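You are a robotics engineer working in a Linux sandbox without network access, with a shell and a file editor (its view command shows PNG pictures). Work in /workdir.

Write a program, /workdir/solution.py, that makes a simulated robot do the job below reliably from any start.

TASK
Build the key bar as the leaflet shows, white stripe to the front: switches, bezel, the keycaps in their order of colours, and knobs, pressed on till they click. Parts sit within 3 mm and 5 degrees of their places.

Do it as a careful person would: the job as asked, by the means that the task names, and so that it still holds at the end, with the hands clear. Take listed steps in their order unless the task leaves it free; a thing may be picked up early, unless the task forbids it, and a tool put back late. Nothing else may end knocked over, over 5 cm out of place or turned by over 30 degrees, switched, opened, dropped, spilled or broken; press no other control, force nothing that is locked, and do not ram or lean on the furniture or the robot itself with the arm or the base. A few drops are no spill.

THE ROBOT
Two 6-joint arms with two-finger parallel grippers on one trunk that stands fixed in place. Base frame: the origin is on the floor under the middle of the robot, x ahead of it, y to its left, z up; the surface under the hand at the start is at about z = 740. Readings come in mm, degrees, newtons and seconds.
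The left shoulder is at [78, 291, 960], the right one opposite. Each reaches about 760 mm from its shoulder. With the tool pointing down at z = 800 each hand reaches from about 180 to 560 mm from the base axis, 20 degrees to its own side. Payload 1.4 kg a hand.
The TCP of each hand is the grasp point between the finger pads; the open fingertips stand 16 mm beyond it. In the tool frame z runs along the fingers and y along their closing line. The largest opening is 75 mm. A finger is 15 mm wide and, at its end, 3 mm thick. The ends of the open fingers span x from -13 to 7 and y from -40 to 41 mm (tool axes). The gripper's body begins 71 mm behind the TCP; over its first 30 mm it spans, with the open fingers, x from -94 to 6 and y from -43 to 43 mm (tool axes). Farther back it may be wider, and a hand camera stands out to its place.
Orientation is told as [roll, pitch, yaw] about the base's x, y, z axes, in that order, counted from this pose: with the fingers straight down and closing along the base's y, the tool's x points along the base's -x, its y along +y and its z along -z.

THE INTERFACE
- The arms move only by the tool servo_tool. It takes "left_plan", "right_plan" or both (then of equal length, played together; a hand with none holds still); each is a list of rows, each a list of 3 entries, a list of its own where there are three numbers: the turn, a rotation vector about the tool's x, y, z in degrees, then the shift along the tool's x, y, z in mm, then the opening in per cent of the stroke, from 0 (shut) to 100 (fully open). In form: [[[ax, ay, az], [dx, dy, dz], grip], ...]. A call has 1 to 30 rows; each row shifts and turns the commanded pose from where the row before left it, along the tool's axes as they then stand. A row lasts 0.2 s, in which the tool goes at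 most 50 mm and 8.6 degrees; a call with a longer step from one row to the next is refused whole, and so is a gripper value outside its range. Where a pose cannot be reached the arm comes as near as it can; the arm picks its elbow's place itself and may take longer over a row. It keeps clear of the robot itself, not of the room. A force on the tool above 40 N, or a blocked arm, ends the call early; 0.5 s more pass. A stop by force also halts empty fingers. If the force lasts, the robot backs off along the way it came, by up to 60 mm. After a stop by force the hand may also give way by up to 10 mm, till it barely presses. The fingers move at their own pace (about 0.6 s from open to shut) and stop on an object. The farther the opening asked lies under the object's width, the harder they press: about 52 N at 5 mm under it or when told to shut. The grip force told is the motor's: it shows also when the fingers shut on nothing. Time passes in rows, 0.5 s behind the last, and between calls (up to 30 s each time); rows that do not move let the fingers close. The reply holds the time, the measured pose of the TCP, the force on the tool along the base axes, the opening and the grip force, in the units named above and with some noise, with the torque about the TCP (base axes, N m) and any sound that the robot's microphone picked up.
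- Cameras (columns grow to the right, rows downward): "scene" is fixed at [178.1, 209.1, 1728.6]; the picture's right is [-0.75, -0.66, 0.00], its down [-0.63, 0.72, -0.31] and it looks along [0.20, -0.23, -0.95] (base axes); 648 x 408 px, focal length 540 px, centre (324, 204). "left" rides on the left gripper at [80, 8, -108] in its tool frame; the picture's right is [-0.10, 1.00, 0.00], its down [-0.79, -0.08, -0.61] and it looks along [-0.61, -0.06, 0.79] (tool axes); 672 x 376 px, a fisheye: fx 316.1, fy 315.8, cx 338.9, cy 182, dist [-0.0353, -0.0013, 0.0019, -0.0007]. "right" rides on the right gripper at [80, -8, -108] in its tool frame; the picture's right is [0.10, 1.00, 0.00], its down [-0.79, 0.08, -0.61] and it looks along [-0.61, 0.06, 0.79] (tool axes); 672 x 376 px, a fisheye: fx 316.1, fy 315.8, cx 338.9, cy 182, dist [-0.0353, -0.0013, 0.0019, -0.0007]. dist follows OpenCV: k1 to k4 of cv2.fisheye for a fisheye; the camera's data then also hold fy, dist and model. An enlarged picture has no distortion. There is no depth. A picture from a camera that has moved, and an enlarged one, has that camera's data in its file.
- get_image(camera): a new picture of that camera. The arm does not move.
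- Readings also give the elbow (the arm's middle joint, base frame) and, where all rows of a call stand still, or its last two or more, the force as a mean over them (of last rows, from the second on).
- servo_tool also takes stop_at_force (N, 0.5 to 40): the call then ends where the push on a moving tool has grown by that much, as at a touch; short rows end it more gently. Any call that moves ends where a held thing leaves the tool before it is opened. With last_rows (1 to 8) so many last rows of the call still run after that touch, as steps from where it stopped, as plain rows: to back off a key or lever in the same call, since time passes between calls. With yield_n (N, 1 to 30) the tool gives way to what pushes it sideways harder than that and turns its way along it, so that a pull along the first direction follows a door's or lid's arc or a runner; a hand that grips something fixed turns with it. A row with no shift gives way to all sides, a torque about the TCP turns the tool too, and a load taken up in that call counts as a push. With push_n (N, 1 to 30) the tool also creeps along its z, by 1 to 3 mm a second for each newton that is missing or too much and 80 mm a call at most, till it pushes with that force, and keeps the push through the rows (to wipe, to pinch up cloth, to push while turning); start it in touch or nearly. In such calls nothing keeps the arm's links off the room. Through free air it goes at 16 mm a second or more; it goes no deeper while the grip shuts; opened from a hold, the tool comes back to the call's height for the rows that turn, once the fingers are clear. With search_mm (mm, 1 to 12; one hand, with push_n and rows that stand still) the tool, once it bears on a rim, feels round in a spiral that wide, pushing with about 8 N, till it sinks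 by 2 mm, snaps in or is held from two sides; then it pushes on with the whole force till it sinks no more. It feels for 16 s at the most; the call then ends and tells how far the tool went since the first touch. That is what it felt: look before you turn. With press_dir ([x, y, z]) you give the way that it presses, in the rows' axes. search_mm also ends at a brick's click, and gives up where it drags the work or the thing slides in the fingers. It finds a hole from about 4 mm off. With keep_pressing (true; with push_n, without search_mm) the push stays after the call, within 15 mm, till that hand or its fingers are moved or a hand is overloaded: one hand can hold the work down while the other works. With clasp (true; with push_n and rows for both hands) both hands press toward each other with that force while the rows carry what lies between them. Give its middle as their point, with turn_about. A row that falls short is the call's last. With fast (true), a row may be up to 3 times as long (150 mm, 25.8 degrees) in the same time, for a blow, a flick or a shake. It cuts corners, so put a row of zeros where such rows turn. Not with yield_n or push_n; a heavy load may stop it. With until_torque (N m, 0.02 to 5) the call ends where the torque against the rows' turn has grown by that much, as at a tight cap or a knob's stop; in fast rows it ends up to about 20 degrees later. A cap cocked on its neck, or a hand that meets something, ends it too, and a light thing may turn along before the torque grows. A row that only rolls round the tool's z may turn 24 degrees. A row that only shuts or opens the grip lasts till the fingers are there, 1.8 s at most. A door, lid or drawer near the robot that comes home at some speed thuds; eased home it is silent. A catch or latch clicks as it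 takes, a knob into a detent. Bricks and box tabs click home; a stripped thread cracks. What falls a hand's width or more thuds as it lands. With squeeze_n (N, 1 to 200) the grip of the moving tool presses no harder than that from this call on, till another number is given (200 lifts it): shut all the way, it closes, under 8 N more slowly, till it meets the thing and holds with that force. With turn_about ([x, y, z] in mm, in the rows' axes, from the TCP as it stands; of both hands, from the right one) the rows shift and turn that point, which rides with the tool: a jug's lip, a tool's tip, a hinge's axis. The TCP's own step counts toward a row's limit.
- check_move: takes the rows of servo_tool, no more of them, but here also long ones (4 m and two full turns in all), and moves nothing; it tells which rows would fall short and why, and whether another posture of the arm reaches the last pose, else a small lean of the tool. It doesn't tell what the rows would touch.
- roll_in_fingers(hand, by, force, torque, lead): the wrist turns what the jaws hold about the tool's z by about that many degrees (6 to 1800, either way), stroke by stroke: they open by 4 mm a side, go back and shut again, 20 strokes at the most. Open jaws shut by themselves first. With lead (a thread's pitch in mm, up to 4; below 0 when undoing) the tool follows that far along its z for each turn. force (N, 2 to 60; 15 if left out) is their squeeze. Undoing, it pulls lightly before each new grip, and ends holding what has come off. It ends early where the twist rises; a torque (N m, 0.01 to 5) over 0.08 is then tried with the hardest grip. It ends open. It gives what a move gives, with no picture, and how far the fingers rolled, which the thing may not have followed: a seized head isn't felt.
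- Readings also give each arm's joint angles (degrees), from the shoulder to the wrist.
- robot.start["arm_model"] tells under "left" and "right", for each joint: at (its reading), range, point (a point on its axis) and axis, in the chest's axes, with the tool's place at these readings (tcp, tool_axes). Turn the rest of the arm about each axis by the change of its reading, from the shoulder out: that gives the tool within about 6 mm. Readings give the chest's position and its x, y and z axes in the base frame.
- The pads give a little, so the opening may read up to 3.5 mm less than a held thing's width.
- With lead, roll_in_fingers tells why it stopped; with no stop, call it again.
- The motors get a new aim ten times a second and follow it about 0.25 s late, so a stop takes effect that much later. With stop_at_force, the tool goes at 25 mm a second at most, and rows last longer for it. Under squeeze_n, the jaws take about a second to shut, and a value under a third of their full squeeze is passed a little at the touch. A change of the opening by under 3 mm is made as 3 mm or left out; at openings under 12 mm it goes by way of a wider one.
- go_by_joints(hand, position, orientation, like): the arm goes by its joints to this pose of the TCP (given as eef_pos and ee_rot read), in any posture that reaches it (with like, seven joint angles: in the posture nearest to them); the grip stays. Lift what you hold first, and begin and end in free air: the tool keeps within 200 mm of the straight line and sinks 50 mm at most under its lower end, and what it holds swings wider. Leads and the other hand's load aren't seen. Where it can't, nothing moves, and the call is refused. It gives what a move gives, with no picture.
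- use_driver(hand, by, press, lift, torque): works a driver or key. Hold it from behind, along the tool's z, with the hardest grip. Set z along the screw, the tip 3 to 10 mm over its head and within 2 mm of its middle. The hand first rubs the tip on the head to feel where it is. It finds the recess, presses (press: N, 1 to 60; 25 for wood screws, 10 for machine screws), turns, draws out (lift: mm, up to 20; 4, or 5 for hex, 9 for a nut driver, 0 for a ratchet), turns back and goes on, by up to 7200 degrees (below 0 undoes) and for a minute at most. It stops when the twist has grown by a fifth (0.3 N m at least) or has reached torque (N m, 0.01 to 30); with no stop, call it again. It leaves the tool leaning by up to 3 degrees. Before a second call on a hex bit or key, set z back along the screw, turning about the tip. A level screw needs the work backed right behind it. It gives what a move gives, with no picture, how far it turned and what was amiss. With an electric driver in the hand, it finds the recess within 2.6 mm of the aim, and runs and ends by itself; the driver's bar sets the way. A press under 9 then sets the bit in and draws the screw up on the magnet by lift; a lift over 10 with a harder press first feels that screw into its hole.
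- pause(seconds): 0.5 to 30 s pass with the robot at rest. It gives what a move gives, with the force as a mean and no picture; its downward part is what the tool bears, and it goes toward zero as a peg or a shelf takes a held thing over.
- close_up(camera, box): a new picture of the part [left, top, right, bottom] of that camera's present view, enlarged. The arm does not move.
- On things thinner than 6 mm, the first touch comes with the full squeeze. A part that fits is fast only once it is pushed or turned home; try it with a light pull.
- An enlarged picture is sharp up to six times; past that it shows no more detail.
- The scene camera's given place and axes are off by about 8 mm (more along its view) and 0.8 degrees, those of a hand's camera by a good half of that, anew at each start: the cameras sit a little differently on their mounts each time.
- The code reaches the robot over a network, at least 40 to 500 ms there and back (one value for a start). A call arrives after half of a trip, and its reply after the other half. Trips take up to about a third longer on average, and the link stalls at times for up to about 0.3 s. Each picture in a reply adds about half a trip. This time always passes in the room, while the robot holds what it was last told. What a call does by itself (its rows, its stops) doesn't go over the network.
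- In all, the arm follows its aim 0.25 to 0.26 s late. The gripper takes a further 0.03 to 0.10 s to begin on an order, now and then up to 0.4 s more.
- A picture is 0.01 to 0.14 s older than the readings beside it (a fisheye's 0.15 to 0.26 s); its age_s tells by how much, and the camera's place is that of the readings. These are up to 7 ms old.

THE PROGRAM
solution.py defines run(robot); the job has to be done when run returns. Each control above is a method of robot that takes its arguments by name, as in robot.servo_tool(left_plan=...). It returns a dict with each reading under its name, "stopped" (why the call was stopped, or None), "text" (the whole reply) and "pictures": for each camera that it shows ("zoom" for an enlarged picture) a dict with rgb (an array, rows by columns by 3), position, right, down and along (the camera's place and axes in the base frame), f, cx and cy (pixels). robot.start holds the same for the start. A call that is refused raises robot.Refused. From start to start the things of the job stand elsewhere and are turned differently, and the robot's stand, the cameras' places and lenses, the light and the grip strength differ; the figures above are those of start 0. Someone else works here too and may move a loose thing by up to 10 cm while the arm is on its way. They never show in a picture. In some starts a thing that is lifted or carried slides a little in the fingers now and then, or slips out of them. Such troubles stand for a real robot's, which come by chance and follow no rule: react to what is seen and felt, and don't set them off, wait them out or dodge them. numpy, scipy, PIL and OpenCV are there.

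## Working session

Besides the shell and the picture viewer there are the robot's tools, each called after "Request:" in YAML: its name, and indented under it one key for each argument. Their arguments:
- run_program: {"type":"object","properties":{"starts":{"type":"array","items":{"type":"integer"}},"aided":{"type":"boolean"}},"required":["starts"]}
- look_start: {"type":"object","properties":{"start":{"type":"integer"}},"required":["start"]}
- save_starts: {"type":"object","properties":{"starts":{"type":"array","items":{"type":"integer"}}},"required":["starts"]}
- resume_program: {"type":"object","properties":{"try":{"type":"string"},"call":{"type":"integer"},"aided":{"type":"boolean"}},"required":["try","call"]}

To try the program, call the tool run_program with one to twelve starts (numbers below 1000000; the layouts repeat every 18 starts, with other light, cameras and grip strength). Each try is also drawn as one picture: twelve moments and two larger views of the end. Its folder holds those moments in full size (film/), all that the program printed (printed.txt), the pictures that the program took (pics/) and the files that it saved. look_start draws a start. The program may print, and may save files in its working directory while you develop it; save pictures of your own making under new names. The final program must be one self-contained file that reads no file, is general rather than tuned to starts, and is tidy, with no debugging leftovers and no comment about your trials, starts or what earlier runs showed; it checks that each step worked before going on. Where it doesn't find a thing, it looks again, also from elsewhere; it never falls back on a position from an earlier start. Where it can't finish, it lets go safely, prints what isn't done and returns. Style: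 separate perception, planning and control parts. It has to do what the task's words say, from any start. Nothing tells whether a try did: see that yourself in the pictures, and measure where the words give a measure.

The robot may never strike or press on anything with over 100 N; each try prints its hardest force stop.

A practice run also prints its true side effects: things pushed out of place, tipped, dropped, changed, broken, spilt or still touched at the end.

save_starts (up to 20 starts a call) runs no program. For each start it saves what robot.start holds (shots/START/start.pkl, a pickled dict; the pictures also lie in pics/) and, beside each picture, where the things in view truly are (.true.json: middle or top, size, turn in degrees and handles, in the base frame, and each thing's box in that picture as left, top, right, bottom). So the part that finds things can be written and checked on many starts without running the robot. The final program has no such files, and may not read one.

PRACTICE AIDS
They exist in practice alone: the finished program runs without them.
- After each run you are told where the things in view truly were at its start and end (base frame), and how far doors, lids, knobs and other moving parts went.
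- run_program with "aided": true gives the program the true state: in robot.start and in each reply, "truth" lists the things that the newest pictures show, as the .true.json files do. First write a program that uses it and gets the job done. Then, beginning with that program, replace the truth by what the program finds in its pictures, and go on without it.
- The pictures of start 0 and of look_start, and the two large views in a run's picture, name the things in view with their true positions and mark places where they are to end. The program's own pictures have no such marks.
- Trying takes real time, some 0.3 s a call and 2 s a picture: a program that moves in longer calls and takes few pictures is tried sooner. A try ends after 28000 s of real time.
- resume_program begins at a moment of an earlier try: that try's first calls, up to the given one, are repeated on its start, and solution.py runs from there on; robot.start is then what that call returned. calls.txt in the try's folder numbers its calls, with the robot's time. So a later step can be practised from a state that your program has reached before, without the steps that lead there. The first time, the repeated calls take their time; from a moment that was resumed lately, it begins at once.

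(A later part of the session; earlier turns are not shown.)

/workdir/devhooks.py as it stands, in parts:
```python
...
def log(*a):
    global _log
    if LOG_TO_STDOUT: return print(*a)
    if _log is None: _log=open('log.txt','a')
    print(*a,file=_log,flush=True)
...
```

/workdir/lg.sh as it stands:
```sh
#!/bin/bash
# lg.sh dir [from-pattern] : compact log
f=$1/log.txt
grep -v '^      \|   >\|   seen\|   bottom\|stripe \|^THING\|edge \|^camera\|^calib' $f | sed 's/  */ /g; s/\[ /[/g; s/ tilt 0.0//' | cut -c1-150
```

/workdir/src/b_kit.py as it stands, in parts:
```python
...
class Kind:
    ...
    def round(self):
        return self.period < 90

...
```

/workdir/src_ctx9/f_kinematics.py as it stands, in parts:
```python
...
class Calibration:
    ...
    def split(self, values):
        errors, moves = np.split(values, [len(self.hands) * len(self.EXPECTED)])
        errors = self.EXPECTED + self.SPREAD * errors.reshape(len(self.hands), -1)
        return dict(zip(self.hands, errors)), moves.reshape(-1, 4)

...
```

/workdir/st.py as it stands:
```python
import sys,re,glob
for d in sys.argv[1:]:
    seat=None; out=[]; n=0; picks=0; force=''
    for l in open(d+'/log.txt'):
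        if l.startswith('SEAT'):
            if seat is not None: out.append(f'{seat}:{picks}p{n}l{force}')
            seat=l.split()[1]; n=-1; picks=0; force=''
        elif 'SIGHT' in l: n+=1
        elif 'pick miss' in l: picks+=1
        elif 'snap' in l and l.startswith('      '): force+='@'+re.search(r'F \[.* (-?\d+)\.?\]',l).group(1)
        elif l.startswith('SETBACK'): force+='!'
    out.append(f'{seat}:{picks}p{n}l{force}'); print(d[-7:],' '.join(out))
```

Request:
run_program:
  starts: [27,30,18,19,20,21,22,23]

```text
start 27: the program ran to its end; ended at 1202 s after 832 calls; force stops 0; side effects: none; picture: runs/043_start27/film.png
truly, at the start (base frame, mm): key bar case middle [688.0, -256.0, 758.0], turned 92.0 degrees; wooden bezel middle [737.0, 25.0, 756.0], turned -96.0 degrees; key switch middle [496.0, 60.0, 755.0], turned -82.0 degrees; key switch middle [501.0, 24.0, 755.0], turned -82.0 degrees; key switch middle [473.0, -6.0, 748.0], turned 79.0 degrees; key switch middle [533.0, 65.0, 755.0], turned -82.0 degrees; key switch middle [538.0, 30.0, 755.0], turned -82.0 degrees; key switch middle [543.0, -6.0, 755.0], turned -82.0 degrees; red keycap middle [379.0, -248.0, 746.0], turned -87.0 degrees; orange keycap middle [445.0, -280.0, 746.0], turned -118.0 degrees; yellow keycap middle [482.0, -112.0, 746.0], turned -80.0 degrees; green keycap middle [519.0, -204.0, 746.0], turned 99.0 degrees; blue keycap middle [415.0, -88.0, 746.0], turned -75.0 degrees; white keycap middle [453.0, -217.0, 746.0], turned -67.0 degrees; black volume knob middle [582.0, -230.0, 748.0], turned -125.0 degrees; black volume knob middle [582.0, -294.0, 748.0], turned -63.0 degrees
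truly, at the end (base frame, mm): key bar case middle [411.0, -86.0, 758.0], turned -90.0 degrees; wooden bezel middle [410.0, -85.0, 763.0], turned -90.0 degrees; key switch middle [410.0, -38.0, 763.0], turned -180.0 degrees; key switch middle [410.0, -57.0, 763.0], turned -179.0 degrees; key switch middle [411.0, -133.0, 763.0], turned -89.0 degrees; key switch middle [411.0, -76.0, 763.0], turned -89.0 degrees; key switch middle [411.0, -95.0, 763.0], turned -179.0 degrees; key switch middle [411.0, -114.0, 763.0], turned -90.0 degrees; red keycap middle [410.0, -38.0, 773.0], turned 90.0 degrees; orange keycap middle [410.0, -57.0, 773.0], turned -90.0 degrees; yellow keycap middle [411.0, -76.0, 773.0], turned -89.0 degrees; green keycap middle [411.0, -95.0, 773.0], turned -90.0 degrees; blue keycap middle [411.0, -114.0, 773.0], turned 1.0 degrees; white keycap middle [411.0, -133.0, 773.0], turned 90.0 degrees; black volume knob middle [411.0, -166.0, 775.0], turned -149.0 degrees; black volume knob middle [410.0, -6.0, 775.0], turned 135.0 degrees
Setback: the switch did not go on.
Setback: the fingers shut at 0.0 mm, not on the bezel.
Setback: the red keycap is not where it was.
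Setback: the right arm stopped in row 8 (right hand): the held thing left the tool; the commanded pose is now the measured one.
The key bar is built.

start 30: the program ran to its end; ended at 783 s after 559 calls; force stops 0; side effects: none; picture: runs/043_start30/film.png
truly, at the start (base frame, mm): key bar case middle [499.0, -40.0, 758.0], turned 49.0 degrees; wooden bezel middle [675.0, 41.0, 756.0], turned -95.0 degrees; key switch middle [450.0, 158.0, 755.0], turned -74.0 degrees; key switch middle [459.0, 123.0, 755.0], turned -74.0 degrees; key switch middle [469.0, 89.0, 755.0], turned -74.0 degrees; key switch middle [486.0, 168.0, 755.0], turned -74.0 degrees; key switch middle [496.0, 134.0, 755.0], turned -74.0 degrees; key switch middle [506.0, 99.0, 755.0], turned -74.0 degrees; red keycap middle [464.0, -170.0, 746.0], turned 127.0 degrees; orange keycap middle [630.0, -210.0, 746.0], turned 120.0 degrees; yellow keycap middle [627.0, -261.0, 746.0], turned -102.0 degrees; green keycap middle [616.0, -319.0, 746.0], turned -92.0 degrees; blue keycap middle [537.0, -280.0, 746.0], turned -108.0 degrees; white keycap middle [496.0, -292.0, 746.0], turned -52.0 degrees; black volume knob middle [586.0, -257.0, 748.0], turned -84.0 degrees; black volume knob middle [507.0, -180.0, 748.0], turned -88.0 degrees
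truly, at the end (base frame, mm): key bar case middle [381.0, -19.0, 758.0], turned -90.0 degrees; wooden bezel middle [381.0, -19.0, 763.0], turned -90.0 degrees; key switch middle [381.0, -29.0, 763.0], turned -90.0 degrees; key switch middle [381.0, 29.0, 763.0], turned -90.0 degrees; key switch middle [381.0, -10.0, 763.0], turned -90.0 degrees; key switch middle [381.0, 9.0, 763.0], turned -90.0 degrees; key switch middle [381.0, -48.0, 763.0], turned -90.0 degrees; key switch middle [381.0, -67.0, 763.0], turned -90.0 degrees; red keycap middle [381.0, 29.0, 773.0], turned -90.0 degrees; orange keycap middle [381.0, 9.0, 773.0], turned 90.0 degrees; yellow keycap middle [381.0, -10.0, 773.0], turned -90.0 degrees; green keycap middle [381.0, -29.0, 773.0], turned 0.0 degrees; blue keycap middle [381.0, -48.0, 773.0], turned -90.0 degrees; white keycap middle [381.0, -67.0, 773.0], turned 89.0 degrees; black volume knob middle [381.0, -99.0, 775.0], turned 106.0 degrees; black volume knob middle [381.0, 61.0, 775.0], turned 92.0 degrees
The key bar is built.

start 18: the program ran to its end; ended at 970 s after 597 calls; force stops 0; side effects: none; picture: runs/043_start18/film.png
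truly, at the start (base frame, mm): key bar case middle [389.0, 25.0, 758.0], turned -47.0 degrees; wooden bezel middle [574.0, 166.0, 756.0], turned -97.0 degrees; key switch middle [377.0, 281.0, 755.0], turned -116.0 degrees; key switch middle [361.0, 248.0, 755.0], turned -116.0 degrees; key switch middle [346.0, 216.0, 755.0], turned -116.0 degrees; key switch middle [411.0, 264.0, 755.0], turned -116.0 degrees; key switch middle [395.0, 232.0, 755.0], turned -116.0 degrees; key switch middle [380.0, 199.0, 755.0], turned -116.0 degrees; red keycap middle [464.0, -169.0, 746.0], turned -122.0 degrees; orange keycap middle [317.0, -228.0, 746.0], turned 87.0 degrees; yellow keycap middle [536.0, -155.0, 746.0], turned -117.0 degrees; green keycap middle [425.0, -92.0, 746.0], turned -96.0 degrees; blue keycap middle [330.0, -147.0, 746.0], turned -76.0 degrees; white keycap middle [381.0, -237.0, 746.0], turned -57.0 degrees; black volume knob middle [597.0, -71.0, 748.0], turned -78.0 degrees; black volume knob middle [581.0, -190.0, 748.0], turned -119.0 degrees
truly, at the end (base frame, mm): key bar case middle [295.0, -10.0, 758.0], turned -90.0 degrees; wooden bezel middle [295.0, -10.0, 763.0], turned -90.0 degrees; key switch middle [296.0, -39.0, 763.0], turned -180.0 degrees; key switch middle [296.0, -58.0, 763.0], turned -180.0 degrees; key switch middle [296.0, -20.0, 763.0], turned -179.0 degrees; key switch middle [295.0, 38.0, 763.0], turned -179.0 degrees; red keycap middle [295.0, 38.0, 773.0], turned 1.0 degrees; orange keycap middle [295.0, 19.0, 773.0], turned -179.0 degrees; yellow keycap middle [295.0, 0.0, 773.0], turned 1.0 degrees; green keycap middle [296.0, -20.0, 773.0], turned 0.0 degrees; blue keycap middle [296.0, -39.0, 773.0],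 turned 1.0 degrees; white keycap middle [296.0, -58.0, 773.0], turned 91.0 degrees; black volume knob middle [296.0, -90.0, 775.0], turned 156.0 degrees; black volume knob middle [295.0, 70.0, 775.0], turned -150.0 degrees; black thumb nut middle [336.0, 495.0, 747.0], turned -90.0 degrees; red scrap tray middle [426.0, -437.0, 755.0], turned -90.0 degrees
Setback: the fingers did not come round the bezel.
Setback: the green keycap is not where it was.
The key bar is built.

start 19: the program ran to its end; ended at 813 s after 592 calls; force stops 0; side effects: none; picture: runs/043_start19/film.png
truly, at the start (base frame, mm): key bar case middle [389.0, -55.0, 758.0], turned -101.0 degrees; wooden bezel middle [530.0, -17.0, 756.0], turned -83.0 degrees; key switch middle [397.0, 193.0, 755.0], turned -57.0 degrees; key switch middle [416.0, 163.0, 755.0], turned -57.0 degrees; key switch middle [436.0, 132.0, 755.0], turned -57.0 degrees; key switch middle [428.0, 213.0, 755.0], turned -57.0 degrees; key switch middle [448.0, 183.0, 755.0], turned -57.0 degrees; key switch middle [468.0, 153.0, 755.0], turned -57.0 degrees; red keycap middle [478.0, -342.0, 746.0], turned -171.0 degrees; orange keycap middle [530.0, -306.0, 746.0], turned -92.0 degrees; yellow keycap middle [286.0, -83.0, 746.0], turned -88.0 degrees; green keycap middle [454.0, -206.0, 746.0], turned -112.0 degrees; blue keycap middle [408.0, -221.0, 746.0], turned -119.0 degrees; white keycap middle [322.0, -238.0, 746.0], turned -87.0 degrees; black volume knob middle [476.0, -246.0, 748.0], turned -95.0 degrees; black volume knob middle [538.0, -231.0, 748.0], turned -74.0 degrees
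truly, at the end (base frame, mm): key bar case middle [349.0, -7.0, 758.0], turned -90.0 degrees; wooden bezel middle [349.0, -7.0, 763.0], turned -90.0 degrees; key switch middle [349.0, -17.0, 763.0], turned -90.0 degrees; key switch middle [349.0, -36.0, 763.0], turned -90.0 degrees; key switch middle [349.0, -55.0, 763.0], turned -90.0 degrees; key switch middle [349.0, 2.0, 763.0], turned -90.0 degrees; key switch middle [349.0, 41.0, 763.0], turned -90.0 degrees; red keycap middle [349.0, 41.0, 773.0], turned 1.0 degrees; orange keycap middle [349.0, 21.0, 773.0], turned -88.0 degrees; yellow keycap middle [349.0, 2.0, 773.0], turned -90.0 degrees; green keycap middle [420.0, -130.0, 746.0], turned -108.0 degrees; blue keycap middle [408.0, -221.0, 746.0], turned -119.0 degrees; white keycap middle [322.0, -238.0, 746.0], turned -87.0 degrees; black volume knob middle [476.0, -246.0, 748.0], turned -95.0 degrees; black volume knob middle [538.0, -231.0, 748.0], turned -74.0 degrees; black thumb nut middle [336.0, 395.0, 747.0], turned -90.0 degrees
Setback: the right arm stopped in row 7 (right hand): the held thing left the tool; the commanded pose is now the measured one.
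Setback: the fingers shut at 0.0 mm, not on the green keycap.
Setback: the fingers shut at 0.0 mm, not on the green keycap.
Setback: the green keycap is not where it was.
Setback: the green keycap is not where it was.
Not done: green keycap, blue keycap, white keycap, knob, knob

start 20: the program ran to its end; ended at 932 s after 499 calls; force stops 0; side effects: none; picture: runs/043_start20/film.png
truly, at the start (base frame, mm): key bar case middle [431.0, -13.0, 758.0], turned -150.0 degrees; wooden bezel middle [600.0, 173.0, 756.0], turned -98.0 degrees; key switch middle [464.0, 190.0, 755.0], turned -81.0 degrees; key switch middle [469.0, 155.0, 755.0], turned -81.0 degrees; key switch middle [475.0, 119.0, 755.0], turned -81.0 degrees; key switch middle [501.0, 196.0, 755.0], turned -81.0 degrees; key switch middle [507.0, 161.0, 755.0], turned -81.0 degrees; key switch middle [512.0, 125.0, 755.0], turned -81.0 degrees; red keycap middle [394.0, -223.0, 746.0], turned -70.0 degrees; orange keycap middle [548.0, -281.0, 746.0], turned -47.0 degrees; yellow keycap middle [541.0, -196.0, 746.0], turned -94.0 degrees; green keycap middle [374.0, -157.0, 746.0], turned -98.0 degrees; blue keycap middle [335.0, -124.0, 746.0], turned -99.0 degrees; white keycap middle [403.0, -301.0, 746.0], turned -93.0 degrees; black volume knob middle [506.0, -120.0, 748.0], turned -103.0 degrees; black volume knob middle [611.0, -228.0, 748.0], turned 166.0 degrees
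truly, at the end (base frame, mm): key bar case middle [354.0, 16.0, 758.0], turned -90.0 degrees; wooden bezel middle [353.0, 17.0, 763.0], turned 90.0 degrees; key switch middle [354.0, 7.0, 763.0], turned -90.0 degrees; key switch middle [354.0, 26.0, 763.0], turned -90.0 degrees; key switch middle [353.0, 64.0, 763.0], turned -89.0 degrees; key switch middle [353.0, 45.0, 763.0], turned -89.0 degrees; key switch middle [354.0, -12.0, 763.0], turned -90.0 degrees; key switch middle [354.0, -31.0, 763.0], turned -89.0 degrees; red keycap middle [353.0, 64.0, 773.0], turned 90.0 degrees; orange keycap middle [353.0, 45.0, 773.0], turned 91.0 degrees; yellow keycap middle [354.0, 26.0, 773.0], turned -89.0 degrees; green keycap middle [354.0, 7.0, 773.0], turned 1.0 degrees; blue keycap middle [354.0, -12.0, 773.0], turned 1.0 degrees; white keycap middle [354.0, -31.0, 773.0], turned 90.0 degrees; black volume knob middle [353.0, 96.0, 775.0], turned 55.0 degrees; black volume knob middle [354.0, -64.0, 775.0], turned 166.0 degrees
The key bar is built.

start 21: the program ran to its end; ended at 659 s after 509 calls; force stops 0; side effects: none; picture: runs/043_start21/film.png
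truly, at the start (base frame, mm): key bar case middle [579.0, 9.0, 758.0], turned -147.0 degrees; wooden bezel middle [620.0, 215.0, 756.0], turned -88.0 degrees; key switch middle [412.0, 290.0, 755.0], turned -70.0 degrees; key switch middle [425.0, 256.0, 755.0], turned -70.0 degrees; key switch middle [437.0, 222.0, 755.0], turned -70.0 degrees; key switch middle [448.0, 303.0, 755.0], turned -70.0 degrees; key switch middle [461.0, 269.0, 755.0], turned -70.0 degrees; key switch middle [473.0, 235.0, 755.0], turned -70.0 degrees; red keycap middle [453.0, -50.0, 746.0], turned -113.0 degrees; orange keycap middle [360.0, -144.0, 746.0], turned 99.0 degrees; yellow keycap middle [522.0, -123.0, 746.0], turned -103.0 degrees; green keycap middle [467.0, -165.0, 746.0], turned -65.0 degrees; blue keycap middle [531.0, -161.0, 746.0], turned -63.0 degrees; white keycap middle [352.0, -240.0, 746.0], turned -77.0 degrees; black volume knob middle [646.0, -114.0, 748.0], turned -109.0 degrees; black volume knob middle [587.0, -165.0, 748.0], turned 76.0 degrees
truly, at the end (base frame, mm): key bar case middle [358.0, 5.0, 758.0], turned -91.0 degrees; wooden bezel middle [358.0, 5.0, 763.0], turned -91.0 degrees; key switch middle [358.0, -23.0, 763.0], turned -91.0 degrees; key switch middle [358.0, 34.0, 763.0], turned -91.0 degrees; key switch middle [358.0, 53.0, 763.0], turned -90.0 degrees; key switch middle [357.0, -42.0, 763.0], turned -91.0 degrees; key switch middle [358.0, -4.0, 763.0], turned -91.0 degrees; key switch middle [358.0, 15.0, 763.0], turned -91.0 degrees; red keycap middle [358.0, 53.0, 773.0], turned 89.0 degrees; orange keycap middle [358.0, 34.0, 773.0], turned 178.0 degrees; yellow keycap middle [358.0, 15.0, 773.0], turned -90.0 degrees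; green keycap middle [358.0, -4.0, 773.0], turned 89.0 degrees; blue keycap middle [358.0, -23.0, 773.0], turned -90.0 degrees; white keycap middle [357.0, -42.0, 773.0], turned 89.0 degrees; black volume knob middle [357.0, -75.0, 775.0], turned 86.0 degrees; black volume knob middle [359.0, 85.0, 775.0], turned 162.0 degrees
The key bar is built.

start 22: the program ran to its end; ended at 1012 s after 707 calls; force stops 0; side effects: none; picture: runs/043_start22/film.png
truly, at the start (base frame, mm): key bar case middle [445.0, 63.0, 758.0], turned -59.0 degrees; wooden bezel middle [573.0, 211.0, 756.0], turned -99.0 degrees; key switch middle [344.0, 305.0, 755.0], turned -69.0 degrees; key switch middle [357.0, 272.0, 755.0], turned -69.0 degrees; key switch middle [370.0, 238.0, 755.0], turned -69.0 degrees; key switch middle [379.0, 319.0, 755.0], turned -69.0 degrees; key switch middle [392.0, 285.0, 755.0], turned -69.0 degrees; key switch middle [405.0, 252.0, 755.0], turned -69.0 degrees; red keycap middle [481.0, -174.0, 746.0], turned -81.0 degrees; orange keycap middle [422.0, -205.0, 746.0], turned -107.0 degrees; yellow keycap middle [470.0, -93.0, 746.0], turned -63.0 degrees; green keycap middle [407.0, -155.0, 746.0], turned -125.0 degrees; blue keycap middle [298.0, 55.0, 746.0], turned -164.0 degrees; white keycap middle [360.0, -117.0, 746.0], turned -79.0 degrees; black volume knob middle [571.0, -72.0, 748.0], turned -85.0 degrees; black volume knob middle [559.0, -125.0, 748.0], turned -98.0 degrees
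truly, at the end (base frame, mm): key bar case middle [307.0, 6.0, 758.0], turned -90.0 degrees; wooden bezel middle [308.0, 6.0, 763.0], turned 90.0 degrees; key switch middle [307.0, 54.0, 763.0], turned -90.0 degrees; key switch middle [307.0, -42.0, 763.0], turned -90.0 degrees; red keycap middle [307.0, 54.0, 773.0], turned 1.0 degrees; orange keycap middle [307.0, 35.0, 773.0], turned -1.0 degrees; yellow keycap middle [307.0, 16.0, 773.0], turned -90.0 degrees; green keycap middle [307.0, -4.0, 773.0], turned 0.0 degrees; blue keycap middle [307.0, -23.0, 773.0], turned -180.0 degrees; white keycap middle [307.0, -42.0, 773.0], turned 0.0 degrees; black volume knob middle [308.0, -74.0, 775.0], turned 87.0 degrees; black volume knob middle [307.0, 86.0, 775.0], turned 81.0 degrees; switch holder middle [373.0, 279.0, 746.0], turned -68.0 degrees; red scrap tray middle [426.0, -387.0, 755.0], turned -90.0 degrees; hard disk middle [426.0, -536.0, 804.0], turned -90.0 degrees; black thumb nut middle [336.0, 545.0, 747.0], turned -90.0 degrees
Setback: the fingers did not come round the bezel.
Setback: the left arm stopped in row 3 (left hand): the held thing left the tool; the commanded pose is now the measured one.
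Setback: the knob does not sit in the fingers as it should.
The key bar is built.

start 23: the program ran to its end; ended at 1020 s after 633 calls; force stops 0; side effects: none; picture: runs/043_start23/film.png
truly, at the start (base frame, mm): key bar case middle [525.0, 18.0, 758.0], turned -107.0 degrees; wooden bezel middle [660.0, 197.0, 756.0], turned -97.0 degrees; key switch middle [479.0, 253.0, 755.0], turned -91.0 degrees; key switch middle [478.0, 217.0, 755.0], turned -91.0 degrees; key switch middle [477.0, 181.0, 755.0], turned -91.0 degrees; key switch middle [517.0, 253.0, 755.0], turned -91.0 degrees; key switch middle [516.0, 217.0, 755.0], turned -91.0 degrees; key switch middle [512.0, 150.0, 748.0], turned 67.0 degrees; red keycap middle [374.0, -76.0, 746.0], turned -100.0 degrees; orange keycap middle [588.0, -198.0, 746.0], turned -96.0 degrees; yellow keycap middle [389.0, -27.0, 746.0], turned -65.0 degrees; green keycap middle [396.0, -136.0, 746.0], turned -65.0 degrees; blue keycap middle [494.0, -128.0, 746.0], turned -116.0 degrees; white keycap middle [530.0, -223.0, 746.0], turned -134.0 degrees; black volume knob middle [637.0, -67.0, 748.0], turned -94.0 degrees; black volume knob middle [576.0, -246.0, 748.0], turned -66.0 degrees
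truly, at the end (base frame, mm): key bar case middle [404.0, 35.0, 758.0], turned -89.0 degrees; wooden bezel middle [404.0, 35.0, 763.0], turned -89.0 degrees; key switch middle [404.0, 64.0, 763.0], turned -89.0 degrees; key switch middle [404.0, 26.0, 763.0], turned -89.0 degrees; key switch middle [403.0, 83.0, 763.0], turned -89.0 degrees; key switch middle [404.0, 45.0, 763.0], turned 91.0 degrees; key switch middle [405.0, 7.0, 763.0], turned -89.0 degrees; key switch middle [405.0, -13.0, 763.0], turned -90.0 degrees; red keycap middle [403.0, 83.0, 773.0], turned -180.0 degrees; orange keycap middle [404.0, 64.0, 773.0], turned 1.0 degrees; yellow keycap middle [404.0, 45.0, 773.0], turned -179.0 degrees; green keycap middle [404.0, 26.0, 773.0], turned 91.0 degrees; blue keycap middle [405.0, 7.0, 773.0], turned 1.0 degrees; white keycap middle [405.0, -13.0, 773.0], turned 1.0 degrees; black volume knob middle [405.0, -45.0, 775.0], turned -42.0 degrees; black volume knob middle [403.0, 115.0, 775.0], turned 129.0 degrees
Setback: the switch is not where it was.
The key bar is built.
```

```bash
cd /workdir; python3 st.py runs/043_start*; ./lg.sh runs/043_start19 | sed -n '/^SEAT 10/,$p' | cut -c1-130 | head -70; grep -n "THING green" runs/043_start19/log.txt
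```

```text
start18 0:1p1l@13 1:2p1l@12 2:1p1l@12 3:2p3l@12 4:2p1l@12 5:1p1l@10 6:8p-1l! 6:5p2l 7:2p1l@13 8:1p1l@18 9:3p1l@16 10:0p-1l! 10:1p1l@13 11:1p2l@17 12:1p1l@19 13:1p2l@5 14:5p1l@23
start19 0:3p1l@7 1:1p2l@13 2:1p2l@12 3:3p1l@12 4:1p4l@12 5:1p1l@13 6:6p3l 7:1p1l@13 8:1p4l@13 9:1p2l@19 10:1p-1l! 10:3p-1l! 10:3p-1l! 10:2p-1l! 10:2p-1l!
start20 0:3p3l@12 1:1p2l@11 2:1p1l@13 3:1p1l@12 4:1p3l@12 5:1p2l@6 6:5p2l 7:1p1l@21 8:2p2l@19 9:1p1l@26 10:2p1l@13 11:1p2l@20 12:1p2l@19 13:2p2l@20 14:5p2l@24
start21 0:1p2l@8 1:1p3l@14 2:2p1l@15 3:1p2l@7 4:1p1l@6 5:2p1l@7 6:6p2l 7:2p1l@15 8:1p1l@25 9:2p1l@18 10:1p1l@19 11:1p1l@18 12:3p1l@13 13:3p2l@12 14:4p1l@21
start22 0:2p1l@11 1:1p3l@10 2:1p3l@14 3:1p1l@12 4:1p4l@12 5:1p2l@5 6:8p-1l! 6:7p-1l! 6:1p2l 7:1p2l@14 8:2p2l@19 9:2p1l@13 10:1p1l@21 11:2p2l@20 12:2p2l@22 13:1p1l@23 14:2p-1l! 14:3p3l@24
start23 0:1p1l@13 1:1p2l@13 2:1p2l@12 3:1p1l@12 4:1p3l@12 5:0p-1l! 5:6p3l@12 6:5p3l 7:1p1l@13 8:1p1l@19 9:2p1l@12 10:1p1l@19 11:2p3l@18 12:1p1l@18 13:3p1l@14 14:5p3l@19
start27 0:2p2l@8 1:3p12l! 1:2p5l@12 2:4p3l@12 3:4p1l@6 4:5p2l@12 5:5p1l@13 6:7p-1l! 6:8p3l 7:0p-1l! 7:2p2l@24 8:2p1l@19 9:1p2l@14 10:1p2l@20 11:1p-1l! 11:1p2l@19 12:1p1l@19 13:1p1l@13 14:1p1l@19
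start30 0:2p1l@14 1:1p3l@11 2:1p3l@13 3:2p2l@5 4:5p2l@7 5:1p2l@12 6:7p3l 7:1p2l@19 8:7p3l@23 9:2p2l@10 10:2p3l@11 11:1p1l@18 12:2p1l@23 13:2p2l@20 14:2p1l@19
SEAT 10 green keycap 444.1
PLAN 0.0 last [343. -19.62 766.34] yaw 90.5 tilt 1.2
TAKE green keycap [455.56 -210.69 740. ] yaw 67.7 right x 0 tilt 0 joints [18.01 50.79 86.2 44.02 90.01 -49.66]
 located green keycap [-2.5 3.4 -0.69 -0. -0.13 0.51] 1.0 82
 located green keycap [-0.18 -0.44 0.13 -0.32 0.07 -0.08] 0.98 86
 pick miss [-0.86 -1.67 -0.58 0.04 -0.09 0.31]
 hoist short 4.9
 held [-0.34 0. 0.02 -0.05 0.02 -0.35] 0.99 37 
SETBACK the right arm stopped in row 7 (right hand): the held thing left the tool; the commanded pose is now the measured one
 rivals [0.42 0.65 0.6 0.34]
work spot [344.91 -11.49 760. ] yaw -89.7 0.5 stay 0.5
SEAT 10 green keycap 516.7
 rivals [0.45 0.75 0.72 0.46]
 located case [-0.73 3.97 1.02 0.1 0.33 0.28] 0.81 844
 inspect green keycap [0.88 -0.84 2.05 -2.36 0.46 -0.05] 0.71 43 bar 0.66
 inspect green keycap [1.01 -0.75 0.3 0.21 0.44 0.42] 0.64 38 bar 0.69
PLAN 1.5 last [344.31 -17.06 767.61] yaw -89.4 tilt 0.3
TAKE green keycap [344.31 -17.06 767.91] yaw -89.4 tilt 0.3 left x 0 tilt 0 joints [52.05 53.8 73.36 53.85 89.13 -37.39]
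 located green keycap [1.65 -5.89 13.6 -0.12 -0.11 0.12] 0.61 52
 located green keycap [-1.55 -6.43 -5.32 -0.2 -1.06 -0.19] 0.61 53
 pick miss [2.28 4.52 9.54 -1.09 -0.14 -0.6 ]
 located green keycap [0.05 -1.63 -1.34 -0.19 -0.44 -0.14] 0.63 55
 pick miss [1.42 -0.73 2.98 -1.09 -0.36 -0.37]
 located green keycap [-0.63 0.19 -0.01 -0.22 -0.8 0.07] 0.62 54
 pick miss [0.4 -0.48 1.59 -1.18 -0.24 -1.05]
SETBACK the fingers shut at 0.0 mm, not on the green keycap
work spot [344.18 -7.52 761.02] yaw -89.4 tilt 0.3 0.6 stay 0.6
SEAT 10 green keycap 554.9
 rivals [0.58 0.76 0.73 0.53]
 located case [0.55 -0.25 0.5 -0.05 0.32 0.08] 0.82 664
 inspect green keycap [0.83 -0.9 1.4 -1.86 0.52 0.02] 0.67 41 bar 0.7
 inspect green keycap [-0.2 -1.38 -1.11 -0.22 -0.03 -0.89] 0.29 12 bar 0.2
PLAN 0.0 last [344.91 -17.3 768.12] yaw -89.3 tilt 0.7
TAKE green keycap [343.82 -30.82 774.83] yaw -89.6 tilt 2.2 left x 0 tilt 0 joints [53.12 55.71 68. 57.28 89.11 -36.44]
 located green keycap [-0.53 0.44 7.13 0.27 1.03 0.05] 0.71 57
 located green keycap [1.75 1.63 -4.59 -0.3 -0.5 0.17] 0.61 52
 pick miss [-2.05 -2.79 2.87 -0.88 -0.36 -1.36]
 located green keycap [-0.45 -0.39 -1.95 -0.27 -0.81 -0.14] 0.6 53
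 pick miss [-0.67 0.39 2.58 -0.78 -0.27 -0.53]
 located green keycap [0.21 -0.85 -0.81 -0.17 -0.51 -0.12] 0.58 51
 pick miss [-0.37 0.89 0.77 -0.68 -0.26 -0.82]
SETBACK the fingers shut at 0.0 mm, not on the green keycap
work spot [346.27 -11.81 760. ] yaw -89.7 0.5 stay 0.5
SEAT 10 green keycap 644.5
 rivals [0.44 0.71 0.72 0.48]
 located case [-4.24 2.5 0.9 0.09 0.36 -0.13] 0.81 846
 inspect green keycap [0.86 -0.87 2. -2.06 0.49 -0.09] 0.69 41 bar 0.63
 inspect green keycap [0.92 -0.74 0.51 0.33 0.43 0.54] 0.65 39 bar 0.75
PLAN 1.5 last [342.11 -18.84 767.49] yaw -89.8 tilt 0.4
TAKE green keycap [342.11 -18.84 768. ] yaw -89.8 tilt 0.4 right x 0 tilt 0 joints [49.36 47.37 85.09 48.42 89.49 -40.85]
 located green keycap [3.38 -24.15 16.66 -1.07 -0.12 0.45] 0.73 57
 located green keycap [1.49 -4.35 -2.92 0.16 -0.22 -0.18] 0.61 52
 pick miss [-1.68 4.63 1.54 0.1 -0.06 0.15]
 located green keycap [0.82 -1.94 0.06 0.01 -0.09 -0.06] 0.53 47
 located green keycap [0.76 -2.1 0.11 -0.04 -0.06 -0.08] 0.56 49
 pick miss [-2.97 1.72 -0.62 0. -0.06 -0.27]
 located green keycap [0.1 0.17 -0.48 0.01 0.43 0.03] 0.54 48
 located green keycap [0.18 0.3 -0.25 -0.03 0.33 -0.07] 0.53 47
SETBACK the green keycap is not where it was
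work spot [345.42 -11. 760. ] yaw -89.6 0.5 stay 0.5
SEAT 10 green keycap 761.4
 rivals [0.45 0.73 0.73 0.51]
 located case [-2.73 1.31 0.8 -0.04 0.38 -0.13] 0.81 850
 inspect green keycap [0.03 -0.8 0.31 -0.22 0.1 0.19] 0.56 32 bar 0.65
 inspect green keycap [0.9 -0.92 -0.04 0.65 0.49 0.59] 0.64 38 bar 0.76
PLAN 2.7 last [342.78 -19.2 767.4 ] yaw -89.7 tilt 0.4
TAKE green keycap [342.78 -19.2 767.4 ] yaw -89.7 tilt 0.4 left x 0 tilt 10 joints [49.93 46.13 86.53 40.65 82.79 -39.24]
 located green keycap [0.99 -13.87 -1.05 -0.08 0.59 0.41] 0.67 49
 located green keycap [-1.08 -4.71 -1.6 -0.05 0.18 -0.29] 0.55 46
 pick miss [2.18 6.09 2.92 -0.75 -0.49 -0.34]
265:THING green keycap [ 455.56 -210.69  740.  ] yaw 67.7 tilt 0.0 740.0
940:THING green keycap [ 416.7 -133.1  740. ] yaw -107.9 tilt 0.0 740.0
1124:THING green keycap [ 417.66 -135.83  740.  ] yaw 72.1 tilt 0.0 740.0
1269:THING green keycap [ 420.31 -136.03  740.  ] yaw -108.2 tilt 0.0 740.0
```

```bash
cd /workdir && ./lg.sh runs/043_start18 | sed -n '/^SEAT 6/,/^SEAT 7/p' | cut -c1-125 | grep -v "rivals\|^ bar\|^ held" | head -32; echo; ./lg.sh runs/043_start22 | sed -n '/^SEAT 6/,/^SEAT 7/p' | cut -c1-125 | grep -v "rivals\|^ bar\|located"| head -36
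```

```text
SEAT 6 bezel 325.6
PLAN 4.7 stage [490. 218. 740.] yaw -90.0
TAKE bezel [580.47 161.81 752.6 ] yaw -97.5 left x -80.3 tilt 20 joints [6.38 64.03 58.11 39.22 89.83 -1.09]
 located bezel [0.68 0.09 1.79 -0.34 -0.21 -0.39] 0.99 662
 located bezel [0.97 -1.5 -0.34 -0.17 -0.66 -0.25] 0.97 550
 pick miss [-0.28 2.26 4.56 -0.23 -0.25 0.89]
 located bezel [0.43 0.13 -0.46 -0.08 -0.21 0.01] 0.96 548
 pick miss [0.8 0.37 4.27 -0.26 -0.45 0.78]
 located bezel [1.03 -0.2 -0.34 -0.01 -0.12 -0.2 ] 0.96 545
 pick miss [0.88 0.18 4.68 -0.3 -0.75 0.87]
 located bezel [1.37 -0.2 0.48 -0.05 -0.04 -0.39] 0.96 518
 pick miss [-3.45 -0.56 -2.75 -0.13 -0.46 0.5 ]
 located bezel [0.68 0.45 -0.53 -0.03 0.1 -0.23] 0.96 541
 pick miss [0.79 -1.03 4.54 -0.27 -0.73 0.69]
 located bezel [0.22 -1.19 0.22 0.15 0.11 -0.23] 0.97 499
 pick miss [-3.96 0.12 -5.32 0.17 -0.08 0.13]
 located bezel [1.04 0.89 0.13 -0.06 0.03 -0.37] 0.97 549
 pick miss [0.91 -0.47 4.12 0.03 -0.87 0.59]
 located bezel [2.08 0.76 -0.04 -0.01 0. -0.54] 0.97 547
 pick miss [-2.11 -0.21 3.35 0.02 -0.87 1.23]
SETBACK the fingers did not come round the bezel
work spot [296.22 -13.1 760. ] yaw -90.3 9.8 stay 9.8
SEAT 6 bezel 451.8
PLAN 5.0 stage [490. 152. 740.] yaw -105.0
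TAKE bezel [587.5 160.81 752.6 ] yaw -99.8 left x -80.3 tilt 30 joints [6.11 56.95 74.66 19.79 88.32 -3.34]
 located bezel [1.24 -2.07 1.09 -0.52 -0.91 -0.36] 0.96 610
 located bezel [1.32 0.49 0.15 -0.05 -0.18 0.01] 0.96 514
 pick miss [-3.9 0.87 -5.75 0.21 -0.17 0.21]
 located bezel [1.23 -0.06 -0.16 -0.07 0.16 -0.12] 0.95 530
 pick miss [0.06 0.09 3.35 0.07 -0.86 0.33]
 located bezel [2.68 0.8 0.33 0.01 0.04 -1.2 ] 0.97 539
 pick miss [-1.62 -0.61 2.54 -0.04 -1.35 1.53]

SEAT 6 bezel 312.2
PLAN 4.6 stage [490. 240. 740.] yaw -105.0
TAKE bezel [579.29 204.69 752.6 ] yaw -99.8 left x -80.3 tilt 20 joints [2.26 62.29 60.31 38.74 87.74 -7.17]
 pick miss [-0.25 2.01 4.16 -0.26 -0.2 0.14]
 pick miss [-0.7 1.02 3.09 -0.35 -0.17 0.2 ]
 pick miss [0.08 0.8 3.89 -0.37 -0.27 0.34]
 pick miss [0.14 0.43 3.64 -0.42 -0.47 0.55]
 pick miss [-2.53 -0.04 -3.17 -0.41 -0.05 1.02]
 pick miss [-1.7 0.68 -2.59 -0.15 0.16 -0.03]
 pick miss [-0.06 0.58 3.97 -0.11 -0.47 0.26]
 pick miss [1.62 0.03 4.79 0.04 -0.61 0.43]
SETBACK the fingers did not come round the bezel
work spot [309.98 -1.65 760. ] yaw -90.6 6.0 stay 6.0
SEAT 6 bezel 434.2
PLAN 4.6 stage [490. 218. 740.] yaw -105.0
TAKE bezel [584.31 205.45 752.6 ] yaw -101.4 left x 80.3 tilt 20 joints [19.8 64.13 56.76 40.53 92.82 7.92]
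 pick miss [-2.03 0.03 -3.06 -0.33 -0.21 -0.14]
 pick miss [0.83 -0.57 4.44 -0.51 -0.48 0.03]
 pick miss [-3.38 0.78 -5.79 -0.17 0.05 -0.09]
 pick miss [-3.65 0.93 -5.53 -0.31 -0.12 -0.18]
 pick miss [-1.99 -0.21 1.31 -0.28 -0.02 -1. ]
 hoist short 7.1
 held [0.27 -0.17 -0.21 0.79 0.19 0.95] 0.76 356 
 held [0.25 -0.11 -0.19 0.1 0.12 0.7 ] 0.82 387 
 held [0.29 -0.2 -0.19 0.54 0.24 0.95] 0.96 445 
 set down [-0.01 -0.01 -3.04 -0.19 -0.03 -0.13] 0.4
 touch down [-0.99 -0.61 -3.1 -0.39 0.25 -0.23] -0.3
PLAN 0.0 last [309.98 -1.65 760. ] yaw -90.6
TAKE bezel [486.43 216.38 740. ] yaw -105.4 left x 0 tilt 0 joints [17.9 51.18 85.55 44.49 89.97 -87.48]
 pick miss [0.84 0.06 3.07 -0.21 0.09 0.64]
 pick miss [1.4 0.01 0.47 -0.18 0.18 0.66]
SETBACK the left arm stopped in row 3 (left hand): the held thing left the tool; the commanded pose is now the measured one
work spot [311.43 -0.19 760. ] yaw -90.3 2.6 stay 2.6
SEAT 6 bezel 561.9
PLAN 0.0 last [311.43 -0.19 760. ] yaw 89.7
TAKE bezel [485.4 221.04 740. ] yaw -104.6 left x 0 tilt 0 joints [5.57 51.78 84.34 45.09 90.26 80.96]
```

```bash
cd /workdir && sed -n '/^SEAT 6/,/^SETBACK/p' runs/043_start18/log.txt | grep -v "   >\|located" | sed 's/  */ /g; s/\[ /[/g' | cut -c1-110 | head -32; python3 - <<'EOF'
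import re,glob,numpy as np
# pick misses by elbow angle and tilt
rows=[]
for d in sorted(glob.glob('/workdir/runs/043_*')):
    for l in open(d+'/log.txt'):
        if l.startswith('TAKE'):
            j=[float(x) for x in re.search(r'joints \[(.*)\]',l)[1].split()]; n=0; rows.append([j[2],[]])
        elif 'pick miss' in l: rows[-1][1].append([float(x) for x in re.search(r'\[(.*)\]',l)[1].split()][2])
for lo,hi in ((0,45),(45,55),(55,65),(65,75),(75,90),(90,110),(110,180)):
    R=[r for r in rows if lo<=r[0]<hi and r[1]]
    if R: z=np.concatenate([r[1] for r in R]); print(lo,hi,len(R),'landings/pick',round(len(z)/len(R),1),'z mean',z.mean().round(1),'sd',z.std().round(1),'first',np.mean([r[1][0] for r in R]).round(1))
EOF
```

```text
SEAT 6 bezel 325.6
PLAN 4.7 stage [490. 218. 740.] yaw -90.0 tilt 0.0
TAKE bezel [580.47 161.81 752.6 ] yaw -97.5 tilt 0.0 left x -80.3 tilt 20 joints [6.38 64.03 58.11 39.22 89.83
 330.6 l n16 [581.5 250.6 796.1] F [-1. -1. 2.] w 56.3 
 334.0 l n10 [584. 248.7 769.6] F [-3. 0. -0.] w 56.3 
 trim [1.03 0.84 4.24] [-0.51 -0.42 -2.12]
 pick miss [-0.28 2.26 4.56 -0.23 -0.25 0.89]
 337.3 l n10 [585.5 247. 768.8] F [2. 0. 1.] w 56.3 
 trim [1.27 0.66 3.86] [-1.15 -0.75 -4.05]
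 pick miss [0.8 0.37 4.27 -0.26 -0.45 0.78]
 340.7 l n10 [586.9 246.6 768.8] F [-2. 1. 2.] w 56.3 
 trim [2.38 0.2 4.42] [-2.34 -0.85 -6.26]
 pick miss [0.88 0.18 4.68 -0.3 -0.75 0.87]
 344.2 l n10 [584.5 245.6 761.9] F [1. -1. -0.] w 56.3 
 trim [-1.32 -1. -2.22] [-1.68 -0.35 -5.15]
 pick miss [-3.45 -0.56 -2.75 -0.13 -0.46 0.5 ]
 347.6 l n10 [589.7 245.6 768.6] F [-3. 1. 3.] w 56.3 
 trim [2.05 -0.42 4.08] [-2.71 -0.14 -7.19]
 pick miss [0.79 -1.03 4.54 -0.27 -0.73 0.69]
 350.9 l n10 [585.5 245.5 759.1] F [-5. 0. 1.] w 56.3 
 trim [-3.25 -1.45 -5.09] [-1.08 0.59 -4.69]
 pick miss [-3.96 0.12 -5.32 0.17 -0.08 0.13]
 354.3 l n10 [591.9 245.8 768.5] F [-1. -0. 4.] w 56.3 
 trim [2.63 0.69 4.34] [-2.4 0.24 -6.86]
 pick miss [0.91 -0.47 4.12 0.03 -0.87 0.59]
 357.9 l n10 [591.7 246.7 767.7] F [-2. 1. 1.] w 56.3 
 trim [0.89 0.63 3.4 ] [-2.84 -0.07 -8.56]
 pick miss [-2.11 -0.21 3.35 0.02 -0.87 1.23]
SETBACK the fingers did not come round the bezel
SEAT 6 bezel 451.8
PLAN 5.0 stage [490. 152. 740.] yaw -105.0 tilt 0.0
 458.9 r n10 [286.9 -358.2 953. ] F [-2. 2. -1.] w 0.0 
0 45 10 landings/pick 2.9 z mean 1.3 sd 2.8 first 1.7
45 55 19 landings/pick 1.9 z mean 1.0 sd 1.8 first 0.6
55 65 43 landings/pick 2.6 z mean 1.2 sd 2.4 first 1.4
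65 75 24 landings/pick 1.8 z mean 1.5 sd 2.4 first 1.3
75 90 25 landings/pick 1.7 z mean 0.7 sd 1.4 first 0.8
90 110 27 landings/pick 1.5 z mean 0.3 sd 1.1 first 0.2
110 180 14 landings/pick 1.4 z mean -0.3 sd 0.9 first -0.3
```

```bash
cd /workdir && sed -n '/^SEAT 6/,/^SETBACK/p' runs/043_start18/log.txt | grep "   >" | head -6 | tr -d '\n'; python3 - <<'EOF'
exec(open('/workdir/lib.py').read())
L=open('runs/043_start18/log.txt').read().split('SEAT 6')[1].split('\n'); s=[int(l.split()[1][:3]) for l in L if l.startswith('   >')]
ims=[cv2.imread(glob.glob(f'runs/043_start18/{s[i]:03d}_*.jpg')[0])[::-1,::-1] for i in (2,4)]
cv2.imwrite('view/b.png',np.hstack([cv2.resize(im[200:440,150:520],None,fx=1.9,fy=1.9,interpolation=cv2.INTER_CUBIC) for im in ims]))
EOF
```

```text
   > 164_locate   > 165_locate   > 166_locate   > 167_locate   > 168_locate   > 169_locate
```

View /workdir/view/b.png

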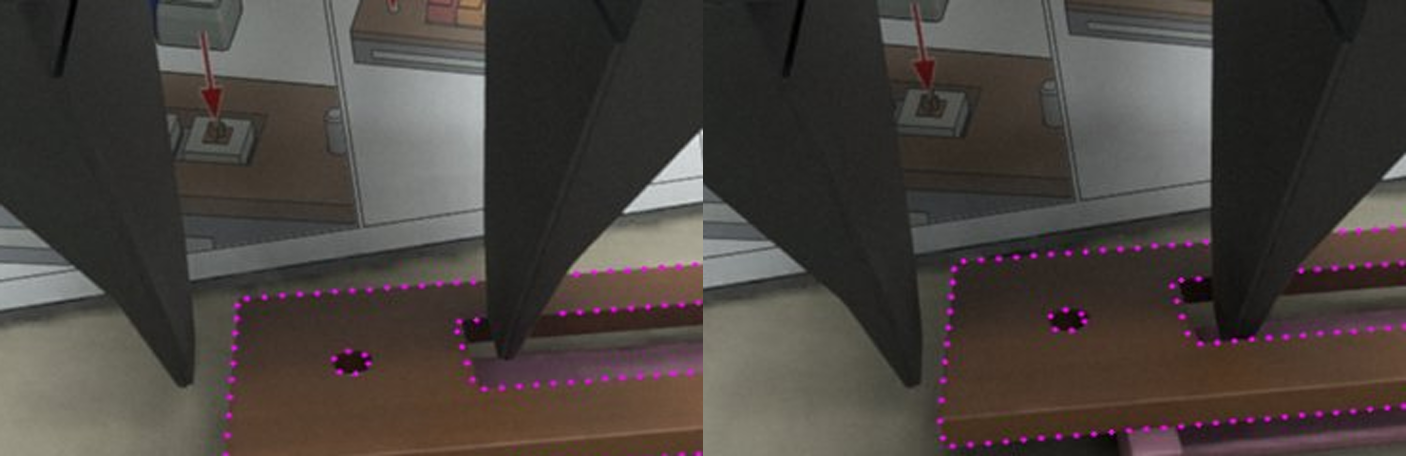

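```bash
cd /workdir && for s in 27 19 30 21 20 23; do echo == $s; ./lg.sh runs/043_start$s | sed -n '/^SEAT 6/,/^SEAT 7/p' | grep "TAKE\|pick miss\|SETB\|touch" | sed 's/ joints.*//; s/pick miss \[\(\S* \S* \S*\).*/(\1)/; s/touch down \[\(\S* \S* \S*\).*/TD(\1)/' | tr '\n' ' ' | sed 's/TAKE/\nTAKE/g'; echo; done
```

```text
== 27

TAKE bezel [736.07 19.78 752.6 ] yaw -96.2 left x -80.3 tilt 57  (5.38 -0.46 5.)  (-2.52 1.39 -2.44)  (0.66 -0.43 -1.37)  (0.7 0.15 3.93)  (-0.17 -0.32 3.14)  (-1.14 -2.68 -2.06)  (1.42 -2.06 2.25) SETBACK the fingers shut at 0.0 mm, not on the bezel 
TAKE bezel [738.21 16.97 756.12] yaw -95.9 tilt 1.3 left x -80.3 tilt 57  (0.65 1.36 5.13)  (0.98 0.22 1.81)  (-0.37 0.2 -1.88)  (-1.91 1.05 -4.02)  (-0.46 0.14 2.66)  (1.98 -3.52 2.15)  TD(0.26 4.63 -5.49) 
TAKE bezel [561.48 137.63 740. ] yaw -31.5 left x 0 tilt 20  (0.53 4.08 2.05)  (0.98 1.02 0.67) 
== 19

TAKE bezel [531.96 -19.34 752.6 ] yaw -82.8 left x -80.3 tilt 20  (2.3 0.03 3.99)  (0.9 0.59 3.52)  (-0.75 0.82 3.61)  (-2.54 -0.07 0.81)  TD(1.15 -0.7 -0.29) 
TAKE bezel [446.69 -48.17 740. ] yaw -89.7 right x 0 tilt 0  (1.94 0.84 1.94)  (-0.04 0.45 0.47) 
== 30

TAKE bezel [667.79 33.44 752.6 ] yaw -95.3 left x -80.3 tilt 40  (-3.05 -0.07 6.63)  (-0.57 -0.81 6.39)  (-0.28 -0.8 2.67)  (-0.5 0.21 -2.09)  (-1.63 -0.18 5.99)  (-1.65 -0.29 1.68)  TD(-1.77 -1.25 5.42) 
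TAKE bezel [519.23 -64.96 740. ] yaw -60.9 right x 0 tilt 0  (0.4 2.02 -0.4) 
== 21

TAKE bezel [624.49 225.43 752.6 ] yaw -87.4 left x -80.3 tilt 30  (-0.88 3.77 3.87)  (0.41 1.05 3.79)  (-1.05 0.84 1.45)  TD(-0.55 -0.83 -0.2) 
TAKE bezel [512.04 107.82 740. ] yaw -104.9 left x 0 tilt 0  (-3.25 -0.58 0.03)  (1.56 -2.07 2.02)  (0.27 -1.35 -0.1) 
== 20

TAKE bezel [601.22 176.83 752.6 ] yaw -97.7 left x -80.3 tilt 30  (0.49 -0.49 5.58)  (1.16 0.17 3.22)  (-0.27 0.31 1.72)  TD(2.06 1.03 -2.67) 
TAKE bezel [449.55 266.91 740. ] yaw 180.0 left x 0 tilt 0  (1.29 2.62 2.05)  (-0.69 -0.16 0.09) 
== 23

TAKE bezel [670.12 189.52 752.6 ] yaw -98.1 left x -80.3 tilt 40  (-1.44 1.2 4.34)  (0.3 1.07 1.97)  (-1.1 1.07 1.97)  (-1.51 0.3 0.71)  TD(-1.57 1.33 -1.88) 
TAKE bezel [509.97 303.76 740. ] yaw -0.6 left x 0 tilt 0  (0.41 0.94 0.94) 
```

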